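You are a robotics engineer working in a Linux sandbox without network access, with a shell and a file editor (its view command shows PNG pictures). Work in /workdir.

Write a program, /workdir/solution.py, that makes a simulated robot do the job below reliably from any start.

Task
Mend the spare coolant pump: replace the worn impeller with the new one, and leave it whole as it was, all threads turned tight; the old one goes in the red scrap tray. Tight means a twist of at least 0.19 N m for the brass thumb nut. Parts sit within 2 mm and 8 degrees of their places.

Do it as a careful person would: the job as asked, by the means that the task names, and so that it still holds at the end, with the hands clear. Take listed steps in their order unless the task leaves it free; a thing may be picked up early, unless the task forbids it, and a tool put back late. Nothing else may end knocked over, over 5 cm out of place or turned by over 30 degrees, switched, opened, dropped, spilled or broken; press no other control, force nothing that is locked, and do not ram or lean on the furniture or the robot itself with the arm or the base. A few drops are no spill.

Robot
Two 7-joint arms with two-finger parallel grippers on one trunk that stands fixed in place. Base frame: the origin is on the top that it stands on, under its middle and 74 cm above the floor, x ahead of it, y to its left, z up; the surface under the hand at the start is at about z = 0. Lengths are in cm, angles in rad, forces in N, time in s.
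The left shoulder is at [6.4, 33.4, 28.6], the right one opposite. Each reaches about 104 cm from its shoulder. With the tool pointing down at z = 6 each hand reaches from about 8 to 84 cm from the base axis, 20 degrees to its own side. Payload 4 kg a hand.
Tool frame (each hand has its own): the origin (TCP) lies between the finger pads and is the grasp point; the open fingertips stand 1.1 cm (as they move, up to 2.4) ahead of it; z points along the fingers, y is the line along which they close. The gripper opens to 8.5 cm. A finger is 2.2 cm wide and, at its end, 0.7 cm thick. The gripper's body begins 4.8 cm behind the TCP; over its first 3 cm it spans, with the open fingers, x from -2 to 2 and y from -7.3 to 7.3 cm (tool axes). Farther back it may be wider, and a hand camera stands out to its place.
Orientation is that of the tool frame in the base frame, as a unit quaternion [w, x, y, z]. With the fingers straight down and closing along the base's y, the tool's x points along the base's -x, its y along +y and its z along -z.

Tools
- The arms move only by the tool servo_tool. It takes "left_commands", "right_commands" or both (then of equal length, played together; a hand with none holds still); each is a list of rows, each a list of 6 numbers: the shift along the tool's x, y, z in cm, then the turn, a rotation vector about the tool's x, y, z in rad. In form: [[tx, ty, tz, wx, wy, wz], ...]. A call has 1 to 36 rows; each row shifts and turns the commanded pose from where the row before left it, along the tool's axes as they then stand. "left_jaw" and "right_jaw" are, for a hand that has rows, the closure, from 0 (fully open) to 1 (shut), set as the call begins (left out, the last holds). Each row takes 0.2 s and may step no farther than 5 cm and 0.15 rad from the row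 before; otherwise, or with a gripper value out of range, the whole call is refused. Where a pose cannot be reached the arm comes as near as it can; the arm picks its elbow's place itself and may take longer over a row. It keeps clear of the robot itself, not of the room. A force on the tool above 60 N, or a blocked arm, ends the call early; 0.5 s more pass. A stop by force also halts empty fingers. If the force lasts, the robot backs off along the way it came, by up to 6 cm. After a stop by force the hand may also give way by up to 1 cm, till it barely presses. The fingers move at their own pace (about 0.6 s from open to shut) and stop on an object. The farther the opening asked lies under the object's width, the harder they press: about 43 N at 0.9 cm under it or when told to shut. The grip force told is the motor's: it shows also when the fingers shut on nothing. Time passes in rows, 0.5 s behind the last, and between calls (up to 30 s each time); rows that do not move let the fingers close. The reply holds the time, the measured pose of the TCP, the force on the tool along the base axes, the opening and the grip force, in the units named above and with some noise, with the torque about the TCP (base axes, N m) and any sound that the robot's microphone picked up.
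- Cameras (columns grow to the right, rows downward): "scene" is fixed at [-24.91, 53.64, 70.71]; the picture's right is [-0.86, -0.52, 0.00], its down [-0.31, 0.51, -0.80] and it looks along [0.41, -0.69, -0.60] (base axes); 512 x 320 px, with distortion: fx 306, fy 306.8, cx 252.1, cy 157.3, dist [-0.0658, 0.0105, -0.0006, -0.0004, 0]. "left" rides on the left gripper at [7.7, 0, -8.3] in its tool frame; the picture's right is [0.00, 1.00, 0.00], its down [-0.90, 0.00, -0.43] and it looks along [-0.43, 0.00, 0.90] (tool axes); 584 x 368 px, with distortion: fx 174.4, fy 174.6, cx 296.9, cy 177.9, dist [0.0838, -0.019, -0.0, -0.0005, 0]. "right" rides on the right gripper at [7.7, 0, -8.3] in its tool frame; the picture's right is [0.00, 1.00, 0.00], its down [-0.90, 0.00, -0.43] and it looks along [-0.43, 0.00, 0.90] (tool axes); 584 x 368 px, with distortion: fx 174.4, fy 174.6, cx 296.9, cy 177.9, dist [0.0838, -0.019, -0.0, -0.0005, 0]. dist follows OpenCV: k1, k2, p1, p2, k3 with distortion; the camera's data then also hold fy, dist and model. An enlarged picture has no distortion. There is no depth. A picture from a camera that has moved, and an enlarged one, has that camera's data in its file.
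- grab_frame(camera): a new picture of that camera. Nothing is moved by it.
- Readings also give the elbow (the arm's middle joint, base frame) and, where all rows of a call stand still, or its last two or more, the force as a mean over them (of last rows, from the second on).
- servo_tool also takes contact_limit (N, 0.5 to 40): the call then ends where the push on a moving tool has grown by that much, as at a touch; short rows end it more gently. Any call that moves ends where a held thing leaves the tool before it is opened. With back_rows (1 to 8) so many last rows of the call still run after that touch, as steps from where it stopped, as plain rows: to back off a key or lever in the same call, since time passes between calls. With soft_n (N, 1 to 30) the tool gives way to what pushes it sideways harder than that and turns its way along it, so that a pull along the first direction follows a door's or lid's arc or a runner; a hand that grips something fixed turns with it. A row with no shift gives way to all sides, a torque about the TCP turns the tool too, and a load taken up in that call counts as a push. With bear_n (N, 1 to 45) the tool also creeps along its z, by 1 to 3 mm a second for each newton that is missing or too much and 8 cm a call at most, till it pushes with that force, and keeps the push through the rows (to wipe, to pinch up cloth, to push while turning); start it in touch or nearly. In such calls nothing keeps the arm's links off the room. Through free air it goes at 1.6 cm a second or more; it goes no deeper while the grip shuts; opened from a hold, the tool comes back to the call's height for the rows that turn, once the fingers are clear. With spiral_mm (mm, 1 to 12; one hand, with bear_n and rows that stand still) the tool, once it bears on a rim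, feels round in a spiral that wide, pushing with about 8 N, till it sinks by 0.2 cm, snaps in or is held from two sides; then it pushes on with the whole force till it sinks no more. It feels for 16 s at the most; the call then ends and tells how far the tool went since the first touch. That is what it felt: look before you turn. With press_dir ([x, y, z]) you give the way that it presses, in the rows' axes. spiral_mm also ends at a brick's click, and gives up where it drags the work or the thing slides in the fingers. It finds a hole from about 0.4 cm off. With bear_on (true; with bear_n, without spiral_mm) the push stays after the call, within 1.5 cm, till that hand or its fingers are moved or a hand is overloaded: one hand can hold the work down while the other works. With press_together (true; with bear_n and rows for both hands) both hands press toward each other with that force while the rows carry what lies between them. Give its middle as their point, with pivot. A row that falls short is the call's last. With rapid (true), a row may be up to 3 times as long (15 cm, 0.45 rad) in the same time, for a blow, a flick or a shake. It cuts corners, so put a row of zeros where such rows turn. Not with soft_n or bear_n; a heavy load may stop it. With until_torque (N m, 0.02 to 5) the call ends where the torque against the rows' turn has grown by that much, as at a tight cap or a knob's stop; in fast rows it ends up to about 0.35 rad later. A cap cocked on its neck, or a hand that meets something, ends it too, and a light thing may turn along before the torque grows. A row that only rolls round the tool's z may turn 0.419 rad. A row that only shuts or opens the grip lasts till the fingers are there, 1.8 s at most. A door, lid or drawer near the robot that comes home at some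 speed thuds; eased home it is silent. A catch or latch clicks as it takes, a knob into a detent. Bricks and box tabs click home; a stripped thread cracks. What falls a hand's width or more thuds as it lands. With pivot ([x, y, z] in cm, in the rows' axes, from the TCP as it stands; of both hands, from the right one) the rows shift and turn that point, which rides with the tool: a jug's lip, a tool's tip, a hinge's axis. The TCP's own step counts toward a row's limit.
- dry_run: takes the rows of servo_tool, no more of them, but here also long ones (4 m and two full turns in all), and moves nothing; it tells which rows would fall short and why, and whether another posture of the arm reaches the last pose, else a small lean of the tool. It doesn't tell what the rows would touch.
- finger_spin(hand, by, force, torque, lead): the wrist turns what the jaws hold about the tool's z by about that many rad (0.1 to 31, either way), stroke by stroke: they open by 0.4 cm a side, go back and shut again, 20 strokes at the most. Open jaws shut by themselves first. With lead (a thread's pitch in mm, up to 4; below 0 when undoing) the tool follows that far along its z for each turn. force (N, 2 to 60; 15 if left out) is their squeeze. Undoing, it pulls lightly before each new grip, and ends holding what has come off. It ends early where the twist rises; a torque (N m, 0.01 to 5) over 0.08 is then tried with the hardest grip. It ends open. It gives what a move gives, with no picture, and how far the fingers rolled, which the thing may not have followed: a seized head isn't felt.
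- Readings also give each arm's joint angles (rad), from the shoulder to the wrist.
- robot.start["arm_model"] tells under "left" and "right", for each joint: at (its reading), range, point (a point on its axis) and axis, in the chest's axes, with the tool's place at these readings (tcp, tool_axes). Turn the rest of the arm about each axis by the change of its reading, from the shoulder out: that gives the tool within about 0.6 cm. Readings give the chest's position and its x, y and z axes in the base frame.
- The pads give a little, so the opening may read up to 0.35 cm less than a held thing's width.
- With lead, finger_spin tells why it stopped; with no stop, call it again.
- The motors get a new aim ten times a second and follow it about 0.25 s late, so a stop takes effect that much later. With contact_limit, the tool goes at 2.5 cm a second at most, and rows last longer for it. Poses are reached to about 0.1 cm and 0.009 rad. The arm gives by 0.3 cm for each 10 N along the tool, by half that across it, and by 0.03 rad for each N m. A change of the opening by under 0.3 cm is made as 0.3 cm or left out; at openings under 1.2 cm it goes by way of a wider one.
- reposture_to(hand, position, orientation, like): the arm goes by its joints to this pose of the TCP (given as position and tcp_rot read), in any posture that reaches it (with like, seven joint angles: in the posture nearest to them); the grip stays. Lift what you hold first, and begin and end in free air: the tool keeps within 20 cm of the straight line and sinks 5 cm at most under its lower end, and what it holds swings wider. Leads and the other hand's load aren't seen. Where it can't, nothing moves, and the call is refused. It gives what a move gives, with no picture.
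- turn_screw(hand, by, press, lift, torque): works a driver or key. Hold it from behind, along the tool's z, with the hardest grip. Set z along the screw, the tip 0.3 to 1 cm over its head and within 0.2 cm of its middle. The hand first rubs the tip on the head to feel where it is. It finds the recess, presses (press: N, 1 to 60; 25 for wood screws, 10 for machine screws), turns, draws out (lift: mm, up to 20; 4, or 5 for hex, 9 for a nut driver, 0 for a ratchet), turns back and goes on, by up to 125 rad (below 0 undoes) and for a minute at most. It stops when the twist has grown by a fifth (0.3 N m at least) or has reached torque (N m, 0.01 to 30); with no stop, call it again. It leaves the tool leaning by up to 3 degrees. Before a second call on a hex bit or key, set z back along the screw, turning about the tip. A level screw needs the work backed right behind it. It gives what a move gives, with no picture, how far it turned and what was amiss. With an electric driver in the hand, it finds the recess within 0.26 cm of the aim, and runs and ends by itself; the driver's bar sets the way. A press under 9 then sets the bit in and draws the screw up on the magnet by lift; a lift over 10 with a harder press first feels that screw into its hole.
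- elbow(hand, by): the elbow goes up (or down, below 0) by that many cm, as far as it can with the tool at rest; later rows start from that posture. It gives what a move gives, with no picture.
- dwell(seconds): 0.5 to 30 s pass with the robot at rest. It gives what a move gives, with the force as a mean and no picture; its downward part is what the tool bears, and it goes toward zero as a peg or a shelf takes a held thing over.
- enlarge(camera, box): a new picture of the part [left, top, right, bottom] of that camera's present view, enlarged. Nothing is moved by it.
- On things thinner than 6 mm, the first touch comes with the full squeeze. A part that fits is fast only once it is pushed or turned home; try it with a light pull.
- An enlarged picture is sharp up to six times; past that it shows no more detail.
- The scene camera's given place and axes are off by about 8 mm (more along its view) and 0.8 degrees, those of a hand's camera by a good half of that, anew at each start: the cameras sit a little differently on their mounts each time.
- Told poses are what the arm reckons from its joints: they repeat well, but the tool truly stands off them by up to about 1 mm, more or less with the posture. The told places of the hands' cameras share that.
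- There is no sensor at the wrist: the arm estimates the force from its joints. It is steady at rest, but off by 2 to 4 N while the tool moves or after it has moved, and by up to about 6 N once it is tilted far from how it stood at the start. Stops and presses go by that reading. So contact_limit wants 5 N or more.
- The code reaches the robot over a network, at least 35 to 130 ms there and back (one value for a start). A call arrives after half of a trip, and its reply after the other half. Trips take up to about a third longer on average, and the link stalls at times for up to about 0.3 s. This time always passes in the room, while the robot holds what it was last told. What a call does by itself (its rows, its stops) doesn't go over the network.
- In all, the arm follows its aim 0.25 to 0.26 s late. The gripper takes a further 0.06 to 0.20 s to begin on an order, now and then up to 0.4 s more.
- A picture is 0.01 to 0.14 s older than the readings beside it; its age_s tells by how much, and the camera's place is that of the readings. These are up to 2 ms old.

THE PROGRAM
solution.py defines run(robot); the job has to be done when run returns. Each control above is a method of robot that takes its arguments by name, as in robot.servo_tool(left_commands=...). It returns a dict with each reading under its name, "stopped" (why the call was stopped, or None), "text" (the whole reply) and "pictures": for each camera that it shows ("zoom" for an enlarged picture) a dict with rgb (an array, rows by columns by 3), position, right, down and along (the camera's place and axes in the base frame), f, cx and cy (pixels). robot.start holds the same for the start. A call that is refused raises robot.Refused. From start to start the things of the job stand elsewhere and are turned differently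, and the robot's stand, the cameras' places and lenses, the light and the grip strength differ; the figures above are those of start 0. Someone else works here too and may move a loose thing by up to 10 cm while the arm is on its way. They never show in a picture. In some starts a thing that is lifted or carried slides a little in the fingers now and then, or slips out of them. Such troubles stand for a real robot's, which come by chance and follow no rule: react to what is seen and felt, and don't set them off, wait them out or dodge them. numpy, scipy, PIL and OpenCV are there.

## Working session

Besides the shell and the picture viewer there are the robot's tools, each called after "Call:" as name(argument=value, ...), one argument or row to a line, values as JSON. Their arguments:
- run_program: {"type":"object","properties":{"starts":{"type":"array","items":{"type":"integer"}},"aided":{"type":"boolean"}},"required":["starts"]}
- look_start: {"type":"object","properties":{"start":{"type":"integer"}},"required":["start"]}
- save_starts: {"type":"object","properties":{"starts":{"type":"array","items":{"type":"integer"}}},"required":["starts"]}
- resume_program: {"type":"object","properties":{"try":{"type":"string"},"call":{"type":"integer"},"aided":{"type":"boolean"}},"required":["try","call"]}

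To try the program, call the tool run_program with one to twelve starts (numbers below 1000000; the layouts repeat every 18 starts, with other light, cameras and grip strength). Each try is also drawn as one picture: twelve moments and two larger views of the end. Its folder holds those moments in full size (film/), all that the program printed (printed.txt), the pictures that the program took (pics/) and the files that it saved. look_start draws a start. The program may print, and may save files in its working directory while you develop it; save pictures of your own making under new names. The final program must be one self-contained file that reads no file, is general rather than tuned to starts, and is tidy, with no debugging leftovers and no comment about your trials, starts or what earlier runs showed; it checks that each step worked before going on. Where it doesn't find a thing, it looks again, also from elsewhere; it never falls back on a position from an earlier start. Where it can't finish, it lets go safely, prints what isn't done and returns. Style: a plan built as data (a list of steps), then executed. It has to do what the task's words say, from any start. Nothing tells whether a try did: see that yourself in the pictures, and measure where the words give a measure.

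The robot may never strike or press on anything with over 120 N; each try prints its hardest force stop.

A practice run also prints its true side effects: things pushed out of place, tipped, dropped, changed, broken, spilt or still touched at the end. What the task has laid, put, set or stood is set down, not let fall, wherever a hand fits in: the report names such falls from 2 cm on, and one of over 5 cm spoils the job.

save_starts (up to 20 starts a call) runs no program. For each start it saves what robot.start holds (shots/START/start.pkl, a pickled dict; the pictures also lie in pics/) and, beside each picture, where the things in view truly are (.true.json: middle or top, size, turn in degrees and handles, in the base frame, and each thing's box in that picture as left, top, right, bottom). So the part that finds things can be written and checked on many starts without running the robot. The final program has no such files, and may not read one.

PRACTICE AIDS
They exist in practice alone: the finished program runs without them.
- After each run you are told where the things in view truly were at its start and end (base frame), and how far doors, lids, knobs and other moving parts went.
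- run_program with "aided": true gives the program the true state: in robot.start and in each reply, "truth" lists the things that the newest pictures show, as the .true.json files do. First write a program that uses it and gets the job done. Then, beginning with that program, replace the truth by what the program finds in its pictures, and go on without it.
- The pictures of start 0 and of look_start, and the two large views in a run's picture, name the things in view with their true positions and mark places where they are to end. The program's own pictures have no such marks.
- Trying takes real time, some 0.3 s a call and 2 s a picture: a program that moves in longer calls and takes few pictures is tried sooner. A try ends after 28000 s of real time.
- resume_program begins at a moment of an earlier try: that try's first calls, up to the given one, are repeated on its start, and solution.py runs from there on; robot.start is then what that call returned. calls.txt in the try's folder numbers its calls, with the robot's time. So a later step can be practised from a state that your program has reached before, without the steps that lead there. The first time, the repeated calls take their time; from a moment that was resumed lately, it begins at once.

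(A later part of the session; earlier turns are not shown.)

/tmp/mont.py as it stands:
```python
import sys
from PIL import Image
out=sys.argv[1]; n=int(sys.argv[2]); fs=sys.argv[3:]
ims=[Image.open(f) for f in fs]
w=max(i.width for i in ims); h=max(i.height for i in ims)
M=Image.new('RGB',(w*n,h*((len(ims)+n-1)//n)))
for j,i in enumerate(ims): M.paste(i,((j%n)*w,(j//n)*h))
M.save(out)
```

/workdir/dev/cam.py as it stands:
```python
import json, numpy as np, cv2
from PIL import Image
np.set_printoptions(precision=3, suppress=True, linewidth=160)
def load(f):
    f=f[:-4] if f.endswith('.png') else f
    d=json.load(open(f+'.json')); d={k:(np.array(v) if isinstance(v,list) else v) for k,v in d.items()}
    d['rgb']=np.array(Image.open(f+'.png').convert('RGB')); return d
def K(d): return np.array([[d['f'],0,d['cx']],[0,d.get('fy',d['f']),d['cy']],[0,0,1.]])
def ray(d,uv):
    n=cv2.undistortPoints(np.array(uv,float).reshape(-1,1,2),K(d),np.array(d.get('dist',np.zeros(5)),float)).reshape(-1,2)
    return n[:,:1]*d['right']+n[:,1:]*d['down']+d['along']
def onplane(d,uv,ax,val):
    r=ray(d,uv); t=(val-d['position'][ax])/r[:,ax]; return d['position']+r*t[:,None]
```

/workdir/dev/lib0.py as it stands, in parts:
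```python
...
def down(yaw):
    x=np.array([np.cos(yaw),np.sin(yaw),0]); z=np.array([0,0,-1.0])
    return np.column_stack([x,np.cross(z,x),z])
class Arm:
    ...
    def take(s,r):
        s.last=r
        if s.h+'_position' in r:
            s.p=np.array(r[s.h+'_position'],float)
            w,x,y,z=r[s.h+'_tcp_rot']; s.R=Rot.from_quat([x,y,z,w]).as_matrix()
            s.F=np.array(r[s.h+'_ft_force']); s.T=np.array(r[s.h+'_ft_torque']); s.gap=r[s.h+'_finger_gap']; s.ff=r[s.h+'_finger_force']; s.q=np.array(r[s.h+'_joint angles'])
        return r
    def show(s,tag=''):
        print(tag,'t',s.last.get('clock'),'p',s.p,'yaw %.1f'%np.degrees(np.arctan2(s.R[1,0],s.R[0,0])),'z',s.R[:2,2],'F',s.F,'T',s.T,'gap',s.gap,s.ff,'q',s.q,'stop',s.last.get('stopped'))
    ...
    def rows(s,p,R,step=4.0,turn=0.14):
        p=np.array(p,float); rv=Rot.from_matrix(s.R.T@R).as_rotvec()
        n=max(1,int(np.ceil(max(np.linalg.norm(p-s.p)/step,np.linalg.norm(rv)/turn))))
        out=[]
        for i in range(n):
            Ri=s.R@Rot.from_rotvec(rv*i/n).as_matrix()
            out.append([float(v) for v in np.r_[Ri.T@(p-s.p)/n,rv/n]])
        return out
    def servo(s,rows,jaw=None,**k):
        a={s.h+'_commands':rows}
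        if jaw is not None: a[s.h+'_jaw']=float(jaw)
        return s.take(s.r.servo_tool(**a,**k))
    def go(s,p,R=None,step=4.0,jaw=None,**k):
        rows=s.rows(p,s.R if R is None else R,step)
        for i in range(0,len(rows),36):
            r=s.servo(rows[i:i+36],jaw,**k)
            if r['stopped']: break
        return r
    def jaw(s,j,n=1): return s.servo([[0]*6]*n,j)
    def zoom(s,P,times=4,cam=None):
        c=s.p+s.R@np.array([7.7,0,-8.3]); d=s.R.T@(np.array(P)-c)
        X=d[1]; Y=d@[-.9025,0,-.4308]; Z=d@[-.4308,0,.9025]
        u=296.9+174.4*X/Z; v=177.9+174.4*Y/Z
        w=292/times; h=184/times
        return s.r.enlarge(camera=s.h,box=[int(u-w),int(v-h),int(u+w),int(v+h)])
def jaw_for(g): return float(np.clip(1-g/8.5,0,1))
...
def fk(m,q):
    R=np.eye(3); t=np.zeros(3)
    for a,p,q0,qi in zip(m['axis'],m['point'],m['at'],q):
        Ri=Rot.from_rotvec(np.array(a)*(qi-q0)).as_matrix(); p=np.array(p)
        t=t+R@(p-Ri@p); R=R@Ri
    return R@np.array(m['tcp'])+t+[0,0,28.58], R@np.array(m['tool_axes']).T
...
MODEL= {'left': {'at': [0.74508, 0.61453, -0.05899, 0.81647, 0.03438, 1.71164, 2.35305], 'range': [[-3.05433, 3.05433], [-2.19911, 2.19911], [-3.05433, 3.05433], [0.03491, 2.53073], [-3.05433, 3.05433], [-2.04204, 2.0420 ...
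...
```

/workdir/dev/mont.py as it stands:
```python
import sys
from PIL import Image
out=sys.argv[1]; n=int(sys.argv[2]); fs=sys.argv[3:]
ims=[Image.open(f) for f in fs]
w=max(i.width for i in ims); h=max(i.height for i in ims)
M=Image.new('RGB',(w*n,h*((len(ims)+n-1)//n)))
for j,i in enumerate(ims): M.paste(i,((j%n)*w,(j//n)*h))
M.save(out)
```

```bash
cd /workdir; head -24 runs/007_start12/printed.txt | cut -c1-150; python3 dev/mont.py /tmp/m.png 3 $(ls runs/007_start12/pics/*.png | grep -v 000_) runs/007_start12/film/11*
```

```text
a t 10.5 p [25.01  5.01 36.03] yaw 0.1 z [0.002 0.004] F [ 1.5 -2.1 -0.9] T [ 0.2   0.21 -0.06] gap 8.53 0.1 q [ 1.117  0.265  0.017  1.375 -0.005  1.
b t 12.8 p [13.88 19.94 29.97] yaw -0.1 z [ 0.002 -0.004] F [ 2.3 -1.3 -0.3] T [ 0.08  0.39 -0.07] gap 8.53 0.1 q [ 1.398  0.562 -0.044  1.115  0.024 
[13.8, 25.8, 14.4] -90 right hand would fall short: row 4 (row 4: the arm would meet the other arm; short by 14.6 cm and 0.0 rad; no clear posture rea
[13.8, 25.8, 14.4] -60 right hand would fall short: row 4 (row 4: the arm would meet the other arm; short by 10.5 cm and 0.0 rad; no clear posture rea
[13.8, 25.8, 14.4] -30 right hand would fall short: row 4 (row 4: the arm would meet the other arm; short by 10.5 cm and 0.0 rad; no clear posture rea
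[13.8, 25.8, 14.4] 0 right hand would fall short: row 4 (row 4: the arm would meet the other arm; short by 9.6 cm and 0.0 rad; no clear posture reache
[13.8, 25.8, 14.4] 30 right hand would fall short: row 3, 4 (row 3: the arm would meet the other arm; short by 1.4 cm and 0.0 rad; no clear posture re
[13.8, 25.8, 14.4] 60 right hand would fall short: row 3, 4 (row 3: the arm would meet the other arm; short by 1.7 cm and 0.0 rad; no clear posture re
[13.8, 25.8, 14.4] 90 right hand would fall short: row 3, 4 (row 3: the arm would meet the other arm; short by 2.2 cm and 0.0 rad; no clear posture re
[13.8, 25.8, 14.4] 120 right hand would fall short: row 3, 4 (row 3: the arm would meet the other arm; short by 1.7 cm and 0.0 rad; no clear posture r
[13.8, 25.8, 14.4] 150 right hand would fall short: row 3, 4 (row 3: the arm would meet the other arm; short by 2.2 cm and 0.0 rad; no clear posture r
[13.8, 25.8, 14.4] 180 right hand would fall short: row 3, 4 (row 3: the arm would meet the other arm; short by 0.8 cm and 0.0 rad; no clear posture r
[13.8, 25.8, 14.4] 210 right hand would fall short: row 3, 4 (row 3: the arm would meet the other arm; short by 1.4 cm and 0.0 rad; no clear posture r
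[8.8, 4.2, 14.4] -90 every row is in reach
[8.8, 4.2, 14.4] -60 every row is in reach
[8.8, 4.2, 14.4] -30 every row is in reach
[8.8, 4.2, 14.4] 0 every row is in reach
[8.8, 4.2, 14.4] 30 every row is in reach
[8.8, 4.2, 14.4] 60 every row is in reach
[8.8, 4.2, 14.4] 90 every row is in reach
[8.8, 4.2, 14.4] 120 every row is in reach
[8.8, 4.2, 14.4] 150 every row is in reach
[8.8, 4.2, 14.4] 180 every row is in reach
[8.8, 4.2, 14.4] 210 every row is in reach
```

View /tmp/m.png

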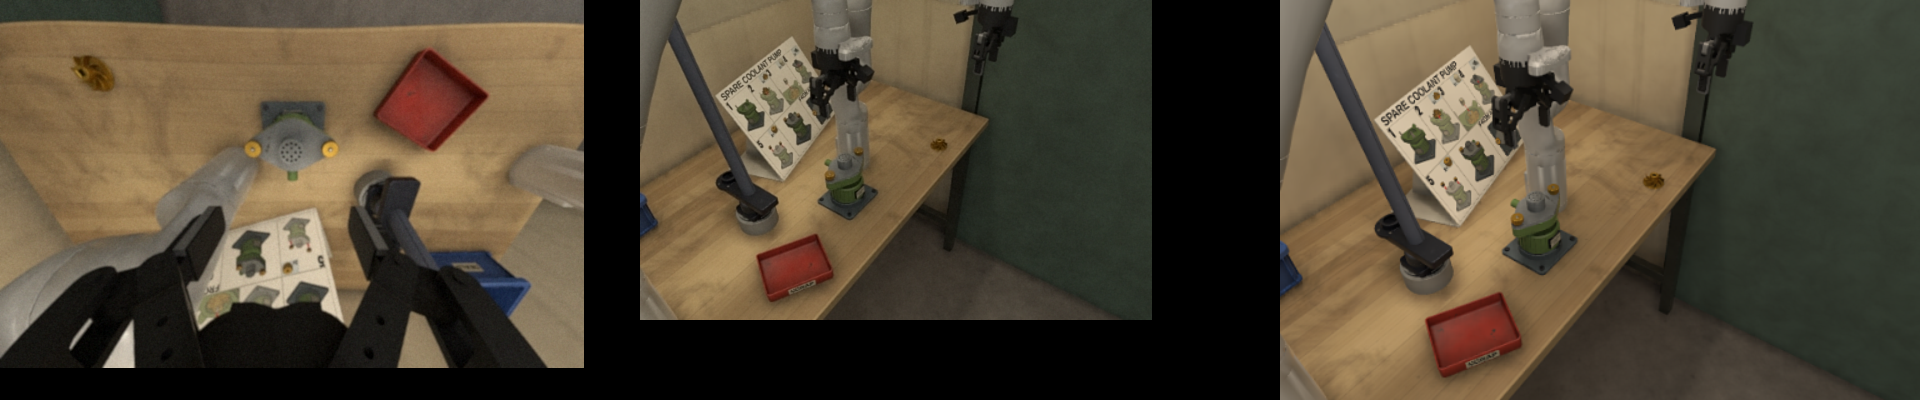

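```bash
cd /workdir; cat >> dev/lib0.py <<'E'
def repost_q(A,q):
    p,R=fk(MODEL[A.h],q); x,y,z,w=Rot.from_matrix(R).as_quat()
    return A.take(A.r.reposture_to(hand=A.h,position=[float(v) for v in p],orientation=[float(v) for v in (w,x,y,z)],like=[float(v) for v in q]))
def dry(A,poses):
    p,R=A.p,A.R; rows=[]
    for p2,R2 in poses:
        rows.append([float(v) for v in np.r_[R.T@(np.array(p2)-p),Rot.from_matrix(R.T@R2).as_rotvec()]]); p,R=np.array(p2),R2
    return A.r.dry_run(**{A.h+'_commands':rows})['text']
E
cat > dev/e3.py <<'E'
import re,time
def run(robot):
    A=Arm(robot,'right'); B=Arm(robot,'left')
    repost_q(B,[0.75,-0.45,-0.9,1.7,0,1.5,B.q[6]]); B.show('park')
    A.go([25,5,36],down(np.pi/2),jaw=jaw_for(3.4)); A.show('a')
    robot.grab_frame(camera='right'); robot.grab_frame(camera='scene')
    for P in ([13.8,25.8,14.4],[13.8,20,13.4],[2.1,21.5,3.5]):
      for yaw in range(-75,240,15):
        p=np.array(P); R=down(np.radians(yaw))
        t=dry(A,[([22,10,25],R),([22,10,p[2]],R),(p,R),(p+[0,0,6],R)])
        print(P,yaw,re.findall(r'row \d: the arm would meet (.*?); short by ([\d.]+)',t)[:1] or t[:60],t[28:42])
E
cat dev/lib0.py dev/e3.py > solution.py
```

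```text
(no output)
```

Call:
run_program(
  starts=[12],
  aided=true,
)

```text
start 12: the program ran to its end; ended at 11 s after 67 calls; force stops 0; side effects: none; picture: runs/008_start12/film.png
truly, at the start (base frame, cm): new impeller middle [23.4, 55.1, 1.3], turned 110.0 degrees; pump cover middle [13.8, 20.0, 12.7], turned 90.0 degrees; brass thumb nut middle [13.8, 14.2, 12.5], turned 90.0 degrees; red scrap tray top [18.7, -5.3, 0.4], turned 61.0 degrees; red scrap tray middle [18.7, -5.3, 1.5], turned 61.0 degrees
truly, at the end (base frame, cm): new impeller middle [23.4, 55.1, 1.3], turned 110.0 degrees; pump cover middle [13.8, 20.0, 12.7], turned 90.0 degrees; white shaft cap middle [13.8, 20.0, 12.6], turned 90.0 degrees; brass thumb nut middle [13.8, 14.2, 12.5], turned 90.0 degrees; brass thumb nut middle [13.8, 25.8, 12.5], turned 90.0 degrees; red scrap tray top [18.7, -5.3, 0.4], turned 61.0 degrees; red scrap tray middle [18.7, -5.3, 1.5], turned 61.0 degrees
', '4.7')]  row 3, 4 (row
[13.8, 25.8, 14.4] 150 [('the other arm', '4.5')]  row 3, 4 (row
[13.8, 25.8, 14.4] 165 [('the other arm', '3.3')]  row 3, 4 (row
[13.8, 25.8, 14.4] 180 [('the other arm', '2.9')]  row 3, 4 (row
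[13.8, 25.8, 14.4] 195 [('the other arm', '1.8')]  row 3, 4 (row
[13.8, 25.8, 14.4] 210 [("the robot's body", '1.5')]  row 3, 4 (row
[13.8, 25.8, 14.4] 225 [("the robot's body", '1.5')]  row 3, 4 (row
[13.8, 20, 13.4] -75 every row is in reach 
[13.8, 20, 13.4] -60 every row is in reach 
[13.8, 20, 13.4] -45 every row is in reach 
[13.8, 20, 13.4] -30 every row is in reach 
[13.8, 20, 13.4] -15 every row is in reach 
[13.8, 20, 13.4] 0 every row is in reach 
[13.8, 20, 13.4] 15 every row is in reach 
[13.8, 20, 13.4] 30 every row is in reach 
[13.8, 20, 13.4] 45 every row is in reach 
[13.8, 20, 13.4] 60 every row is in reach 
[13.8, 20, 13.4] 75 every row is in reach 
[13.8, 20, 13.4] 90 every row is in reach 
[13.8, 20, 13.4] 105 every row is in reach 
[13.8, 20, 13.4] 120 [('the other arm', '5.1')]  row 4 (row 4:
[13.8, 20, 13.4] 135 [('the other arm', '5.0')]  row 4 (row 4:
[13.8, 20, 13.4] 150 every row is in reach 
[13.8, 20, 13.4] 165 every row is in reach 
[13.8, 20, 13.4] 180 every row is in reach 
[13.8, 20, 13.4] 195 every row is in reach 
[13.8, 20, 13.4] 210 every row is in reach 
[13.8, 20, 13.4] 225 every row is in reach 
[2.1, 21.5, 3.5] -75 [('the other arm', '9.2')]  row 3, 4 (row
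[2.1, 21.5, 3.5] -60 [('the other arm', '5.7')]  row 3, 4 (row
[2.1, 21.5, 3.5] -45 every row is in reach 
[2.1, 21.5, 3.5] -30 every row is in reach 
[2.1, 21.5, 3.5] -15 every row is in reach 
[2.1, 21.5, 3.5] 0 every row is in reach 
[2.1, 21.5, 3.5] 15 [('the other arm', '2.1')]  row 4 (row 4:
[2.1, 21.5, 3.5] 30 [("the robot's body", '1.7')]  row 3, 4 (row
[2.1, 21.5, 3.5] 45 [("the robot's body", '3.3')]  row 3, 4 (row
[2.1, 21.5, 3.5] 60 [("the robot's body", '4.2')]  row 3, 4 (row
[2.1, 21.5, 3.5] 75 [("the robot's body", '6.8')]  row 3, 4 (row
[2.1, 21.5, 3.5] 90 [("the robot's body", '6.6')]  row 3, 4 (row
[2.1, 21.5, 3.5] 105 [("the robot's body", '6.5')]  row 3, 4 (row
[2.1, 21.5, 3.5] 120 [('the other arm', '4.6')]  row 3, 4 (row
[2.1, 21.5, 3.5] 135 every row is in reach 
[2.1, 21.5, 3.5] 150 every row is in reach 
[2.1, 21.5, 3.5] 165 every row is in reach 
[2.1, 21.5, 3.5] 180 every row is in reach 
[2.1, 21.5, 3.5] 195 every row is in reach 
[2.1, 21.5, 3.5] 210 every row is in reach 
[2.1, 21.5, 3.5] 225 every row is in reach
```

Call:
save_starts(
  starts=[18,19,30,48,1001,1002,500003],
)

```text
shots/18: start.pkl, pics/000_scene.true.json, pics/000_right.true.json, pics/000_left.true.json
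shots/19: start.pkl, pics/000_scene.true.json, pics/000_right.true.json, pics/000_left.true.json
shots/30: start.pkl, pics/000_scene.true.json, pics/000_right.true.json, pics/000_left.true.json
shots/48: start.pkl, pics/000_scene.true.json, pics/000_right.true.json, pics/000_left.true.json
shots/1001: start.pkl, pics/000_scene.true.json, pics/000_right.true.json, pics/000_left.true.json
shots/1002: start.pkl, pics/000_scene.true.json, pics/000_right.true.json, pics/000_left.true.json
shots/500003: start.pkl, pics/000_scene.true.json, pics/000_right.true.json, pics/000_left.true.json
```

```bash
cd /workdir; head -17 runs/008_start12/printed.txt | cut -c1-200; python3 -c "
import json,pickle
for i in [18, 19, 30, 48, 1001, 1002, 500003]:
    d=pickle.load(open(f'shots/{i}/start.pkl','rb'))
    T={}
    for c in ['scene','left','right']:
        for t in json.load(open(f'shots/{i}/pics/000_{c}.true.json'))['things']:
            T[(t['name'][:5],tuple(t.get('centre',t.get('top'))[:2]))]=t['yaw']
    print(i,i%18,'L',d['left_position'],'R',d['right_position'],'cam',d['pictures']['scene']['position'],d['pictures']['scene']['f'],[d['pictures']['left'][k] for k in ('f','cx','cy','dist')])
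    print('    ',T)
"; python3 dev/mont.py /tmp/m.png 3 $(ls runs/008_start12/pics/*.png | grep -v 000_) shots/30/pics/000_scene.png
```

```text
park t 4.2 p [-0.39  8.02 42.46] yaw 54.3 z [ 0.329 -0.242] F [ 1.3 -0.1 -0.5] T [-0.16  0.17  0.09] gap 8.53 0.0 q [ 0.707 -0.48  -0.901  1.702 -0.03   1.499 -2.545] stop None
a t 7.1 p [25.01  5.05 36.07] yaw 89.9 z [0.001 0.001] F [ 1.1 -3.5 -0.1] T [0.52 0.23 0.03] gap 3.43 0.1 q [ 1.281  0.267  0.244  1.377 -0.065  1.504  0.527] stop None
[13.8, 25.8, 14.4] -75 every row is in reach 
[13.8, 25.8, 14.4] -60 [('the other arm', '0.4')]  row 3, 4 (row
[13.8, 25.8, 14.4] -45 [('the other arm', '0.6')]  row 3, 4 (row
[13.8, 25.8, 14.4] -30 [('the other arm', '0.4')]  row 3, 4 (row
[13.8, 25.8, 14.4] -15 [('the other arm', '0.8')]  row 3, 4 (row
[13.8, 25.8, 14.4] 0 every row is in reach 
[13.8, 25.8, 14.4] 15 [('the other arm', '0.8')]  row 3, 4 (row
[13.8, 25.8, 14.4] 30 [('the other arm', '1.5')]  row 3, 4 (row
[13.8, 25.8, 14.4] 45 [('the other arm', '2.1')]  row 3, 4 (row
[13.8, 25.8, 14.4] 60 [('the other arm', '1.5')]  row 3, 4 (row
[13.8, 25.8, 14.4] 75 [('the other arm', '1.7')]  row 3, 4 (row
[13.8, 25.8, 14.4] 90 [('the other arm', '2.2')]  row 3, 4 (row
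[13.8, 25.8, 14.4] 105 [('the other arm', '3.2')]  row 3, 4 (row
[13.8, 25.8, 14.4] 120 [('the other arm', '4.6')]  row 3, 4 (row
[13.8, 25.8, 14.4] 135 [('the other arm', '4.7')]  row 3, 4 (row
18 0 L [54.31, -1.36, 33.8] R [30.51, -44.97, 42.89] cam [ 4.8  53.52 87.81] 305.8 [174.4, 296.9, 177.9, array([ 0.0838, -0.019 , -0.    , -0.0005,  0.    ])]
     {('new i', (15.1, -25.6)): 58.0, ('pump ', (11.2, -10.0)): -90.0, ('brass', (11.2, -4.2)): -90.0, ('brass', (11.2, -15.8)): -90.0, ('red s', (9.4, 17.2)): -83.0, ('leafl', (41.6, -38.3)): -105.0}
19 1 L [42.34, 48.04, 36.66] R [37.53, 2.55, 29.99] cam [ 61.57 -51.81  73.5 ] 383.2 [174.4, 296.9, 177.9, array([ 0.0838, -0.019 , -0.    , -0.0005,  0.    ])]
     {('new i', (2.1, 21.5)): 20.0, ('pump ', (13.8, 15.0)): 90.0, ('brass', (13.8, 9.2)): 90.0, ('brass', (13.8, 20.8)): 90.0, ('red s', (11.3, -17.0)): 120.0}
30 12 L [42.12, 46.51, 37.03] R [36.97, 7.08, 41.29] cam [ 99.77 -69.57  49.15] 406.4 [174.4, 296.9, 177.9, array([ 0.0838, -0.019 , -0.    , -0.0005,  0.    ])]
     {('new i', (23.4, 55.1)): 110.0, ('pump ', (13.8, 20.0)): 90.0, ('brass', (13.8, 14.2)): 90.0, ('brass', (13.8, 25.8)): 90.0, ('red s', (18.7, -5.3)): 61.0}
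48 12 L [36.1, 52.07, 38.94] R [37.59, 0.68, 30.02] cam [ 62.67  43.51 140.79] 406.4 [174.4, 296.9, 177.9, array([ 0.0838, -0.019 , -0.    , -0.0005,  0.    ])]
     {('new i', (23.4, 55.1)): 110.0, ('pump ', (13.8, 20.0)): 90.0, ('brass', (13.8, 14.2)): 90.0, ('brass', (13.8, 25.8)): 90.0, ('red s', (18.7, -5.3)): 61.0}
1001 11 L [28.42, 24.62, 43.03] R [45.92, -1.88, 36.22] cam [-9.48 -1.32 79.54] 248.1 [174.4, 296.9, 177.9, array([ 0.0838, -0.019 , -0.    , -0.0005,  0.    ])]
     {('new i', (20.8, 19.9)): -108.0, ('pump ', (13.8, 5.0)): 90.0, ('brass', (13.8, -0.8)): 90.0, ('brass', (13.8, 10.8)): 90.0, ('red s', (11.4, -13.2)): 92.0}
1002 12 L [35.82, 40.87, 42.85] R [37.45, 3.76, 32.63] cam [ 49.29  37.01 146.11] 406.4 [174.4, 296.9, 177.9, array([ 0.0838, -0.019 , -0.    , -0.0005,  0.    ])]
     {('new i', (23.4, 55.1)): 110.0, ('pump ', (13.8, 20.0)): 90.0, ('brass', (13.8, 14.2)): 90.0, ('brass', (13.8, 25.8)): 90.0, ('red s', (18.7, -5.3)): 61.0}
500003 17 L [36.43, 28.05, 39.51] R [37.19, -5.6, 39.64] cam [-10.53   2.39  79.03] 236.0 [174.4, 296.9, 177.9, array([ 0.0838, -0.019 , -0.    , -0.0005,  0.    ])]
     {('new i', (17.5, 19.6)): 158.0, ('pump ', (13.8, 5.0)): 90.0, ('brass', (13.8, -0.8)): 90.0, ('brass', (13.8, 10.8)): 90.0, ('red s', (17.8, -18.5)): 72.0}
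```

View /tmp/m.png

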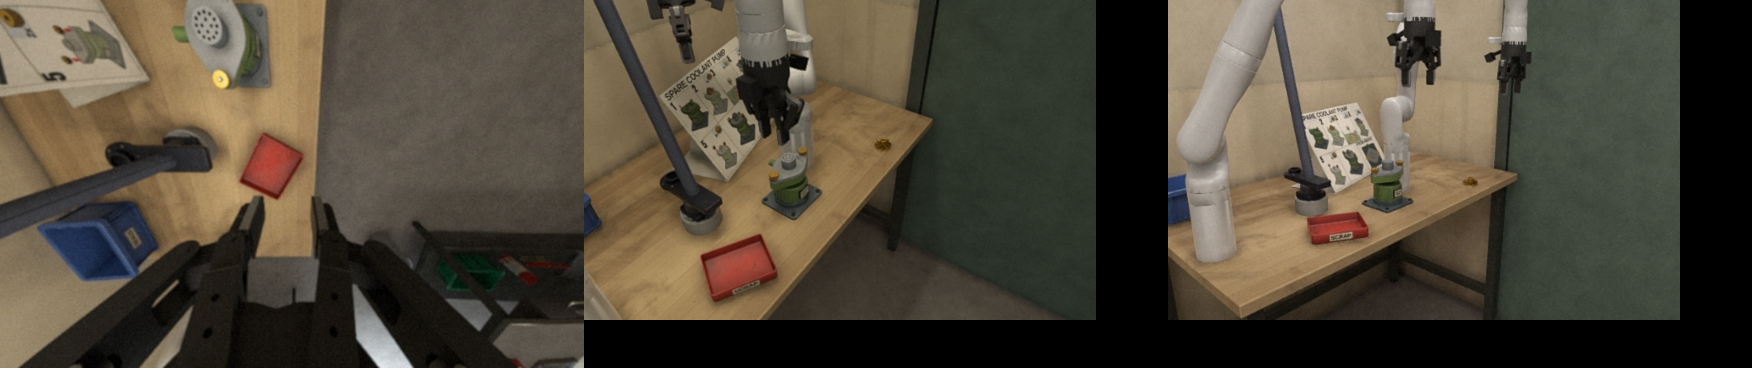

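```bash
cd /workdir; cat >> dev/lib0.py <<'E'
def zoom_scene(robot,P,times,cam=None):
    d=cam or robot.start['pictures']['scene']; v=np.array(P)-d['position']
    u=d['cx']+d['f']*(v@d['right'])/(v@d['along']); w=d['cy']+d['f']*(v@d['down'])/(v@d['along'])
    a=256/times; b=160/times
    u=np.clip(u,a,512-a); w=np.clip(w,b,320-b)
    return robot.enlarge(camera='scene',box=[int(u-a),int(w-b),int(u+a),int(w+b)])
E
cat > dev/e4.py <<'E'
def run(robot):
    A=Arm(robot,'right'); B=Arm(robot,'left')
    az=np.arctan2(49.57,-44.77)
    A.go([55,-20,28],down(az)); A.show('a')
    zoom_scene(robot,[55,-20,39],1.9)
    A.jaw(jaw_for(3.4));A.show('a'); zoom_scene(robot,[55,-20,39],1.9)
    A.jaw(jaw_for(1.6));A.show('a'); zoom_scene(robot,[55,-20,39],1.9)
    A.go([55,-20,28],down(az-np.pi/2)); A.show('a')
    zoom_scene(robot,[55,-20,39],1.9)
    zoom_scene(robot,[0,0,12],3)
    zoom_scene(robot,[6,33,20],2.4)
E
cat dev/lib0.py dev/e4.py > solution.py
```

```text
(no output)
```

Call:
run_program(
  starts=[30],
  aided=true,
)

```text
start 30: the program ran to its end; ended at 9 s after 10 calls; force stops 0; side effects: none; picture: runs/010_start30/film.png
truly, at the start (base frame, cm): new impeller middle [23.4, 55.1, 1.3], turned 110.0 degrees; pump cover middle [13.8, 20.0, 12.7], turned 90.0 degrees; brass thumb nut middle [13.8, 14.2, 12.5], turned 90.0 degrees; brass thumb nut middle [13.8, 25.8, 12.5], turned 90.0 degrees; red scrap tray top [18.7, -5.3, 0.4], turned 61.0 degrees
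truly, at the end (base frame, cm): new impeller middle [23.4, 55.1, 1.3], turned 110.0 degrees; pump cover middle [13.8, 20.0, 12.7], turned 90.0 degrees; brass thumb nut middle [13.8, 14.2, 12.5], turned 90.0 degrees; red scrap tray top [18.7, -5.3, 0.4], turned 61.0 degrees
a t 3.1 p [ 54.98 -19.96  28.05] yaw 132.4 z [-0.003 -0.001] F [-1.3 -0.1  0.9] T [ 0.06 -0.32  0.05] gap 8.5 0.1 q [ 0.445  0.501  0.316  1.295 -0.154  1.372  2.175] stop None
a t 5.1 p [ 54.98 -19.96  28.05] yaw 132.4 z [-0.003 -0.001] F [-1.3 -0.1  0.7] T [ 0.07 -0.32  0.05] gap 3.39 0.1 q [ 0.445  0.501  0.316  1.295 -0.154  1.372  2.175] stop None
a t 6.3 p [ 54.98 -19.96  28.04] yaw 132.4 z [-0.003 -0.001] F [-1.2 -0.3  0.8] T [ 0.08 -0.3   0.05] gap 1.61 0.1 q [ 0.445  0.501  0.316  1.295 -0.154  1.37   2.175] stop None
a t 9.3 p [ 54.97 -19.97  28.  ] yaw 41.9 z [ 0.001 -0.002] F [ 0.8 -0.9 -0.2] T [ 0.21  0.16 -0.03] gap 1.61 0.0 q [ 0.651  0.543  0.681  1.309 -0.335  1.403  0.745] stop None
```

```bash
cd /workdir; cat >> dev/cam.py <<'E'
def proj(d,P):
    v=np.array(P,float)-d['position']; c=np.stack([v@d['right'],v@d['down'],v@d['along']],-1)
    x,y=c[...,0]/c[...,2],c[...,1]/c[...,2]
    k=d.get('dist',np.zeros(5)); r2=x*x+y*y; g=1+k[0]*r2+k[1]*r2**2
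    return np.stack([d['f']*(x*g+2*k[2]*x*y+k[3]*(r2+2*x*x))+d['cx'],d.get('fy',d['f'])*(y*g+k[2]*(r2+2*y*y)+2*k[3]*x*y)+d['cy']],-1)
def planeview(d,o,ex,ey,xr,yr,s,grid=0,gain=1):
    X,Y=np.meshgrid(np.arange(xr[0],xr[1],1/s),np.arange(yr[1],yr[0],-1/s))
    uv=proj(d,np.array(o)+X[...,None]*np.array(ex)+Y[...,None]*np.array(ey)).astype(np.float32)
    im=cv2.remap(d['rgb'],uv[...,0],uv[...,1],cv2.INTER_CUBIC)
    im=(255*(im/255.)**(1/gain)).astype(np.uint8)
    if grid:
        o=im.copy()
        for x in np.arange(np.ceil(xr[0]/grid)*grid,xr[1],grid):
            c=int(round((x-xr[0])*s)); cv2.line(o,(c,0),(c,im.shape[0]),(0,255,255),1); cv2.putText(im,'%g'%x,(c,10),0,.35,(255,255,0),1)
        for y in np.arange(np.ceil(yr[0]/grid)*grid,yr[1],grid):
            c=int(round((yr[1]-y)*s)); cv2.line(o,(0,c),(im.shape[1],c),(0,255,255),1); cv2.putText(im,'%g'%y,(0,c),0,.35,(255,255,0),1)
        im=cv2.addWeighted(im,.8,o,.2,0)
    return im
E
python3 - <<'E'
import sys,glob; sys.path.insert(0,'dev')
from cam import *
fs=sorted(glob.glob('runs/010_start30/pics/*zoom.png'))
az=np.arctan2(49.57,-44.77)-np.pi/2; e=[np.cos(az),np.sin(az),0]
ims=[planeview(load(f),[55,-20,28],e,[0,0,1],(-12,13),(-5,27),16,2,1.6) for f in fs[:4]]
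b=[planeview(load(fs[4]),[0,0,0],[1,0,0],[0,0,1],(-20,30),(-3,25),16,2,1.6)]
a=np.arctan2(33+69.57,6-99.77)-np.pi/2
b.append(cv2.resize(planeview(load(fs[5]),[6,33,0],[np.cos(a),np.sin(a),0],[0,0,1],(-40,40),(-2,42.8),10,4,1.2),(800,448)))
Image.fromarray(np.vstack([np.hstack(ims),np.hstack(b)])).save('/tmp/m.png')
E
```

```text
(no output)
```

View /tmp/m.png

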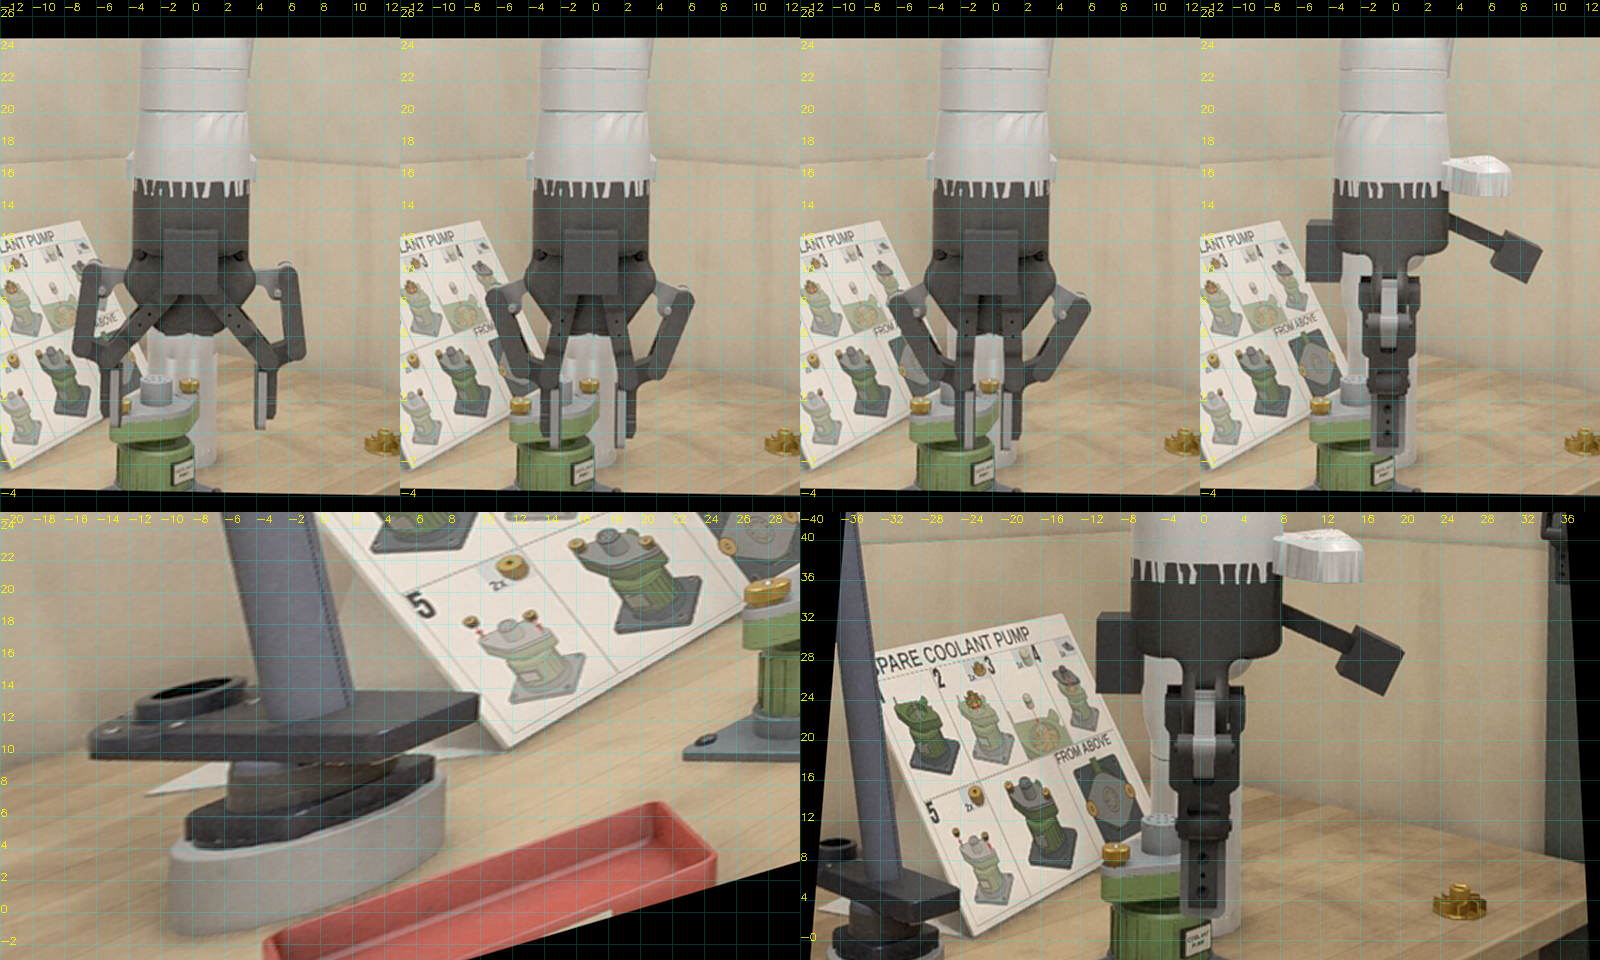

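```bash
cd /workdir; cat > dev/e5.py <<'E'
Z=[[0]*6]
def run(robot):
    A=Arm(robot,'left'); R0=down(-np.pi/2)
    A.go([25,0,36],R0); A.show('a')
    def put(P,z,gap,R=R0):
        A.go([P[0],P[1],22],R); A.go([P[0],P[1],z+.6],R); A.go([P[0],P[1],z-.3],R,contact_limit=6,step=.2); A.show('put'); A.jaw(jaw_for(gap)); A.go([P[0],P[1],z+4],R); A.zoom([P[0],P[1],z-1.5],4); A.go([P[0],P[1],22],R)
    for y,spot,rapid in ((-4.2,(25,-4),False),(-15.8,(25,-10),True)):
        z=14.4
        A.go([11.2,y,19],R0,jaw=jaw_for(3.3)); A.go([11.2,y,19],down(-np.pi/2-2.1)); A.go([11.2,y,z],down(-np.pi/2-2.1))
        for k in range(9):
            d=A.R.T@(np.array([11.2,y,z])-A.p)
            if rapid:
                A.servo(Z+[[0,0,-0.0067,0,0,-.42]]*10,1,rapid=True)
            else: A.servo(Z+[[0,0,0,0,0,-.418]]*10,1)
            if k<3: A.show('undo')
            z+=0.067
            if k==8: break
            if rapid: A.servo(Z+[[0,0,0,0,0,.42]]*10,jaw_for(3.3),rapid=True)
            else: A.servo(Z+[[0,0,0,0,0,.418]]*10+[[0,0,-.067,0,0,0]],jaw_for(3.3))
            if k<3: A.show('back')
        A.servo([[0,0,-.1,0,0,0]]*3+Z*2); A.show('pull')
        A.servo([[0,0,-.5,0,0,0]]*8,contact_limit=10); A.show('lift')
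        A.go([11.2,y,18.7],R0); A.zoom([11.2,y,15],4)
        put(spot,2.7,3.6)
    A.go([11.2,-10,20],down(0),jaw=jaw_for(5)); A.zoom([11.2,-10,13],2.3)
    A.go([11.2,-10,14.6],down(0)); A.jaw(1); A.show('cover'); A.zoom([11.2,-10,13],2)
    A.servo([[0,0,-.5,0,0,0]]*10,contact_limit=30); A.show('lift'); A.zoom([11.2,-10,15],1.8)
    A.go([11.2,-10,22]); put((30,8),3.7,5,down(0))
    A.go([11.2,-10,18],down(0),jaw=jaw_for(3)); A.zoom([11.2,-10,12],2.5); r=A.zoom([11.2,-10,12],6)
    print(r['truth'])
E
cat dev/lib0.py dev/e5.py > solution.py
```

```text
(no output)
```

Call:
run_program(
  starts=[0,8],
  aided=true,
)

```text
start 0: the program ran to its end; ended at 220 s after 81 calls; force stops 0; side effects: none; picture: runs/011_start0/film.png
truly, at the start (base frame, cm): new impeller middle [15.1, -25.6, 1.3], turned 58.0 degrees; pump cover middle [11.2, -10.0, 12.7], turned -90.0 degrees; brass thumb nut middle [11.2, -4.2, 12.5], turned -90.0 degrees; brass thumb nut middle [11.2, -15.8, 12.5], turned -90.0 degrees; red scrap tray top [9.3, 17.2, 0.4], turned -83.0 degrees; leaflet middle [41.6, -38.2, 13.3], turned -105.0 degrees
truly, at the end (base frame, cm): new impeller middle [15.1, -25.6, 1.3], turned 58.0 degrees; pump cover middle [11.2, -10.0, 12.7], turned -90.0 degrees; white shaft cap middle [11.2, -10.0, 12.6], turned -90.0 degrees; brass thumb nut middle [25.0, -4.1, 0.8], turned 150.0 degrees; brass thumb nut middle [25.0, -10.1, 0.8], turned 151.0 degrees; worn impeller middle [11.2, -10.0, 10.6], turned -90.0 degrees; red scrap tray top [9.3, 17.2, 0.4], turned -83.0 degrees; leaflet middle [41.6, -38.2, 13.3], turned -105.0 degrees; red scrap tray middle [9.3, 17.2, 1.5], turned -83.0 degrees
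l t 184.8 p [ 11.21 -15.74  15.68] yaw 30.0 z [ 0.001 -0.004] F [-0.7 -0.2  1.2] T [ 0.15 -0.1   0.1 ] gap 2.43 42.8 q [ 2.033  0.724  0.967  1.611 -0.641  1.148 -1.436] stop None
lift t 187.0 p [ 11.15 -15.73  19.69] yaw 30.0 z [ 0.002 -0.006] F [ 0.3 -0.6 -1. ] T [0.26 0.16 0.06] gap 2.43 42.9 q [ 2.046  0.672  0.993  1.552 -0.585  1.236 -1.482] stop None
put t 195.0 p [ 25.03 -10.02   3.07] yaw -90.2 z [-0.    -0.003] F [-1.1  0.6  1. ] T [ 0.09 -0.11  0.03] gap 2.43 42.9 q [ 1.389  0.764  0.365  1.78  -0.41   0.67   0.782] stop stopped in row 4 (left hand): the force on the tool changed by as much as was asked; the commanded pose now lies on the row's line, as far along as the tool got
cover t 204.2 p [11.27 -9.97 14.63] yaw -0.2 z [-0.002  0.002] F [-2.  -0.5 -0.1] T [ 0.14 -0.17 -0.05] gap 3.78 42.7 q [ 1.991  0.574  0.815  1.817 -0.501  0.97  -0.96 ] stop None
lift t 206.5 p [ 11.21 -10.05  18.5 ] yaw -0.3 z [0.006 0.002] F [-2.6  1.7 -1.1] T [-0.05 -0.24  0.11] gap 0.0 33.5 q [ 2.026  0.518  0.85   1.759 -0.431  1.065 -1.025] stop stopped in row 8 (left hand): the held thing left the tool; the commanded pose is now the measured one
put t 213.4 p [29.98  7.89  3.41] yaw -0.0 z [-0.002 -0.002] F [-0.9 -1.5  1.6] T [ 0.44 -0.07  0.07] gap 0.0 33.0 q [ 1.237  0.646  0.602  2.199 -0.77   0.517 -0.035] stop None
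[{'name': 'new impeller', 'centre': [15.1, -25.6, 1.3], 'size': [5.6, 5.6, 2.6], 'yaw': 58.0, 'tilt': 0, 'foot_top_z': [0.0, 2.6]}, {'name': 'pump cover', 'centre': [11.2, -10.0, 12.7], 'size': [14.2, 8.4, 3.6], 'yaw': -90.0, 'tilt': 0, 'foot_top_z': [10.9, 14.5]}, {'name': 'white shaft cap', 'centre': [11.2, -10.0, 12.6], 'size': [1.6, 1.6, 1.4], 'yaw': -90.0, 'tilt': 0, 'foot_top_z': [11.9, 13.3]}, {'name': 'brass thumb nut', 'centre': [25.0, -4.1, 0.8], 'size': [2.4, 2.4, 1.5], 'yaw': 150.0, 'tilt': 0, 'foot_top_z': [0.0, 1.5]}, {'name': 'brass thumb nut', 'centre': [25.0, -10.1, 0.8], 'size': [2.4, 2.4, 1.5], 'yaw': 151.0, 'tilt': 0, 'foot_top_z': [0.0, 1.5]}, {'name': 'worn impeller', 'centre': [11.2, -10.0, 10.6], 'size': [5.6, 5.6, 2.6], 'yaw': -90.0, 'tilt': 0, 'foot_top_z': [9.3, 11.9]}, {'name': 'red scrap tray', 'top': [9.3, 17.2, 0.4], 'size': [14.0, 11.0], 'yaw': -83.0}, {'name': 'leaflet', 'centre': [41.6, -38.2, 13.3], 'size': [42.0, 19.3, 26.5], 'yaw': -105.0, 'tilt': 0, 'foot_top_z': [0.0, 26.5]}, {'name': 'red scrap tray', 'centre': [9.3, 17.2, 1.5], 'size': [15.0, 12.0, 3.0], 'yaw': -83.0, 'tilt': 0, 'foot_top_z': [0.0, 3.0]}]

start 8: the program ran to its end; ended at 208 s after 81 calls; force stops 0; side effects: none; picture: runs/011_start8/film.png
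truly, at the start (base frame, cm): new impeller middle [20.1, -30.5, 1.3], turned 54.0 degrees; pump cover middle [11.2, -10.0, 12.7], turned -90.0 degrees; brass thumb nut middle [11.2, -4.2, 12.5], turned -90.0 degrees; brass thumb nut middle [11.2, -15.8, 12.5], turned -90.0 degrees; red scrap tray top [7.5, 16.4, 0.4], turned -74.0 degrees; leaflet middle [50.1, -21.3, 13.3], turned -88.0 degrees
truly, at the end (base frame, cm): new impeller middle [20.1, -30.5, 1.3], turned 54.0 degrees; pump cover middle [11.0, -9.7, 14.0], turned -90.0 degrees; brass thumb nut middle [11.2, -4.2, 13.0], turned -151.0 degrees; brass thumb nut middle [25.0, -9.9, 0.8], turned 152.0 degrees; red scrap tray top [7.5, 16.4, 0.4], turned -74.0 degrees; red scrap tray middle [7.5, 16.4, 1.5], turned -74.0 degrees; leaflet middle [50.1, -21.3, 13.3], turned -88.0 degrees
0.26 -0.03] gap 2.4 46.5 q [ 2.021  0.737  0.948  1.621 -0.649  1.126 -1.442] stop None
back t 125.3 p [ 11.18 -15.81  14.66] yaw 149.5 z [-0.005 -0.003] F [-1.2 -0.3  0.8] T [ 0.14 -0.27 -0.02] gap 3.32 0.1 q [ 0.827  0.955 -1.243  1.569  0.927  1.3    1.471] stop None
pull t 174.1 p [ 11.21 -15.79  15.54] yaw 30.5 z [-0.002 -0.001] F [ 3.3  0.5 -2.7] T [ 0.01 -0.24  0.01] gap 2.45 47.1 q [ 2.018  0.719  0.941  1.607 -0.627  1.141 -1.457] stop None
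lift t 176.2 p [ 11.15 -15.82  19.55] yaw 30.0 z [-0.006 -0.002] F [ 0.4 -0.8 -1. ] T [ 0.16 -0.07  0.06] gap 2.45 46.8 q [ 2.025  0.665  0.96   1.546 -0.572  1.232 -1.494] stop None
put t 184.3 p [25.01 -9.92  3.  ] yaw -90.0 z [0.003 0.   ] F [-0.2 -0.1  0.9] T [ 0.   -0.01 -0.05] gap 2.45 46.3 q [ 1.377  0.763  0.346  1.782 -0.386  0.661  0.757] stop stopped in row 5 (left hand): the force on the tool changed by as much as was asked; the commanded pose now lies on the row's line, as far along as the tool got
cover t 192.7 p [ 11.22 -10.02  14.63] yaw 0.0 z [-0.002  0.004] F [-1.7  0.1  3.6] T [ 0.46 -0.12  0.09] gap 3.76 46.6 q [ 1.979  0.571  0.791  1.813 -0.485  0.969 -0.983] stop None
lift t 195.1 p [ 11.24 -10.19  19.45] yaw -0.0 z [-0.002 -0.002] F [-0.4  0.2  0.8] T [ 0.11 -0.18 -0.03] gap 0.0 33.0 q [ 2.007  0.496  0.824  1.742 -0.41   1.082 -1.047] stop stopped in row 10 (left hand): the held thing left the tool; the commanded pose is now the measured one
put t 201.3 p [30.04  7.97  3.32] yaw 0.0 z [0.002 0.   ] F [0.7 0.4 0.5] T [ 0.11  0.17 -0.11] gap 0.0 33.5 q [ 1.232  0.646  0.595  2.203 -0.77   0.506 -0.035] stop None
[{'name': 'new impeller', 'centre': [20.1, -30.5, 1.3], 'size': [5.6, 5.6, 2.6], 'yaw': 54.0, 'tilt': 0, 'foot_top_z': [0.0, 2.6]}, {'name': 'pump cover', 'centre': [11.0, -9.7, 14.0], 'size': [14.2, 8.4, 3.6], 'yaw': -90.0, 'tilt': 12, 'foot_top_z': [10.5, 17.4]}, {'name': 'brass thumb nut', 'centre': [11.2, -4.2, 13.0], 'size': [2.4, 2.4, 1.5], 'yaw': -151.0, 'tilt': 0, 'foot_top_z': [12.3, 13.8]}, {'name': 'brass thumb nut', 'centre': [25.0, -9.9, 0.8], 'size': [2.4, 2.4, 1.5], 'yaw': 152.0, 'tilt': 0, 'foot_top_z': [0.0, 1.5]}, {'name': 'red scrap tray', 'top': [7.5, 16.4, 0.4], 'size': [14.0, 11.0], 'yaw': -74.0}, {'name': 'red scrap tray',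 'centre': [7.5, 16.4, 1.5], 'size': [15.0, 12.0, 3.0], 'yaw': -74.0, 'tilt': 0, 'foot_top_z': [0.0, 3.0]}, {'name': 'leaflet', 'centre': [50.1, -21.3, 13.3], 'size': [42.0, 19.3, 26.5], 'yaw': -88.0, 'tilt': 0, 'foot_top_z': [0.0, 26.5]}]
```

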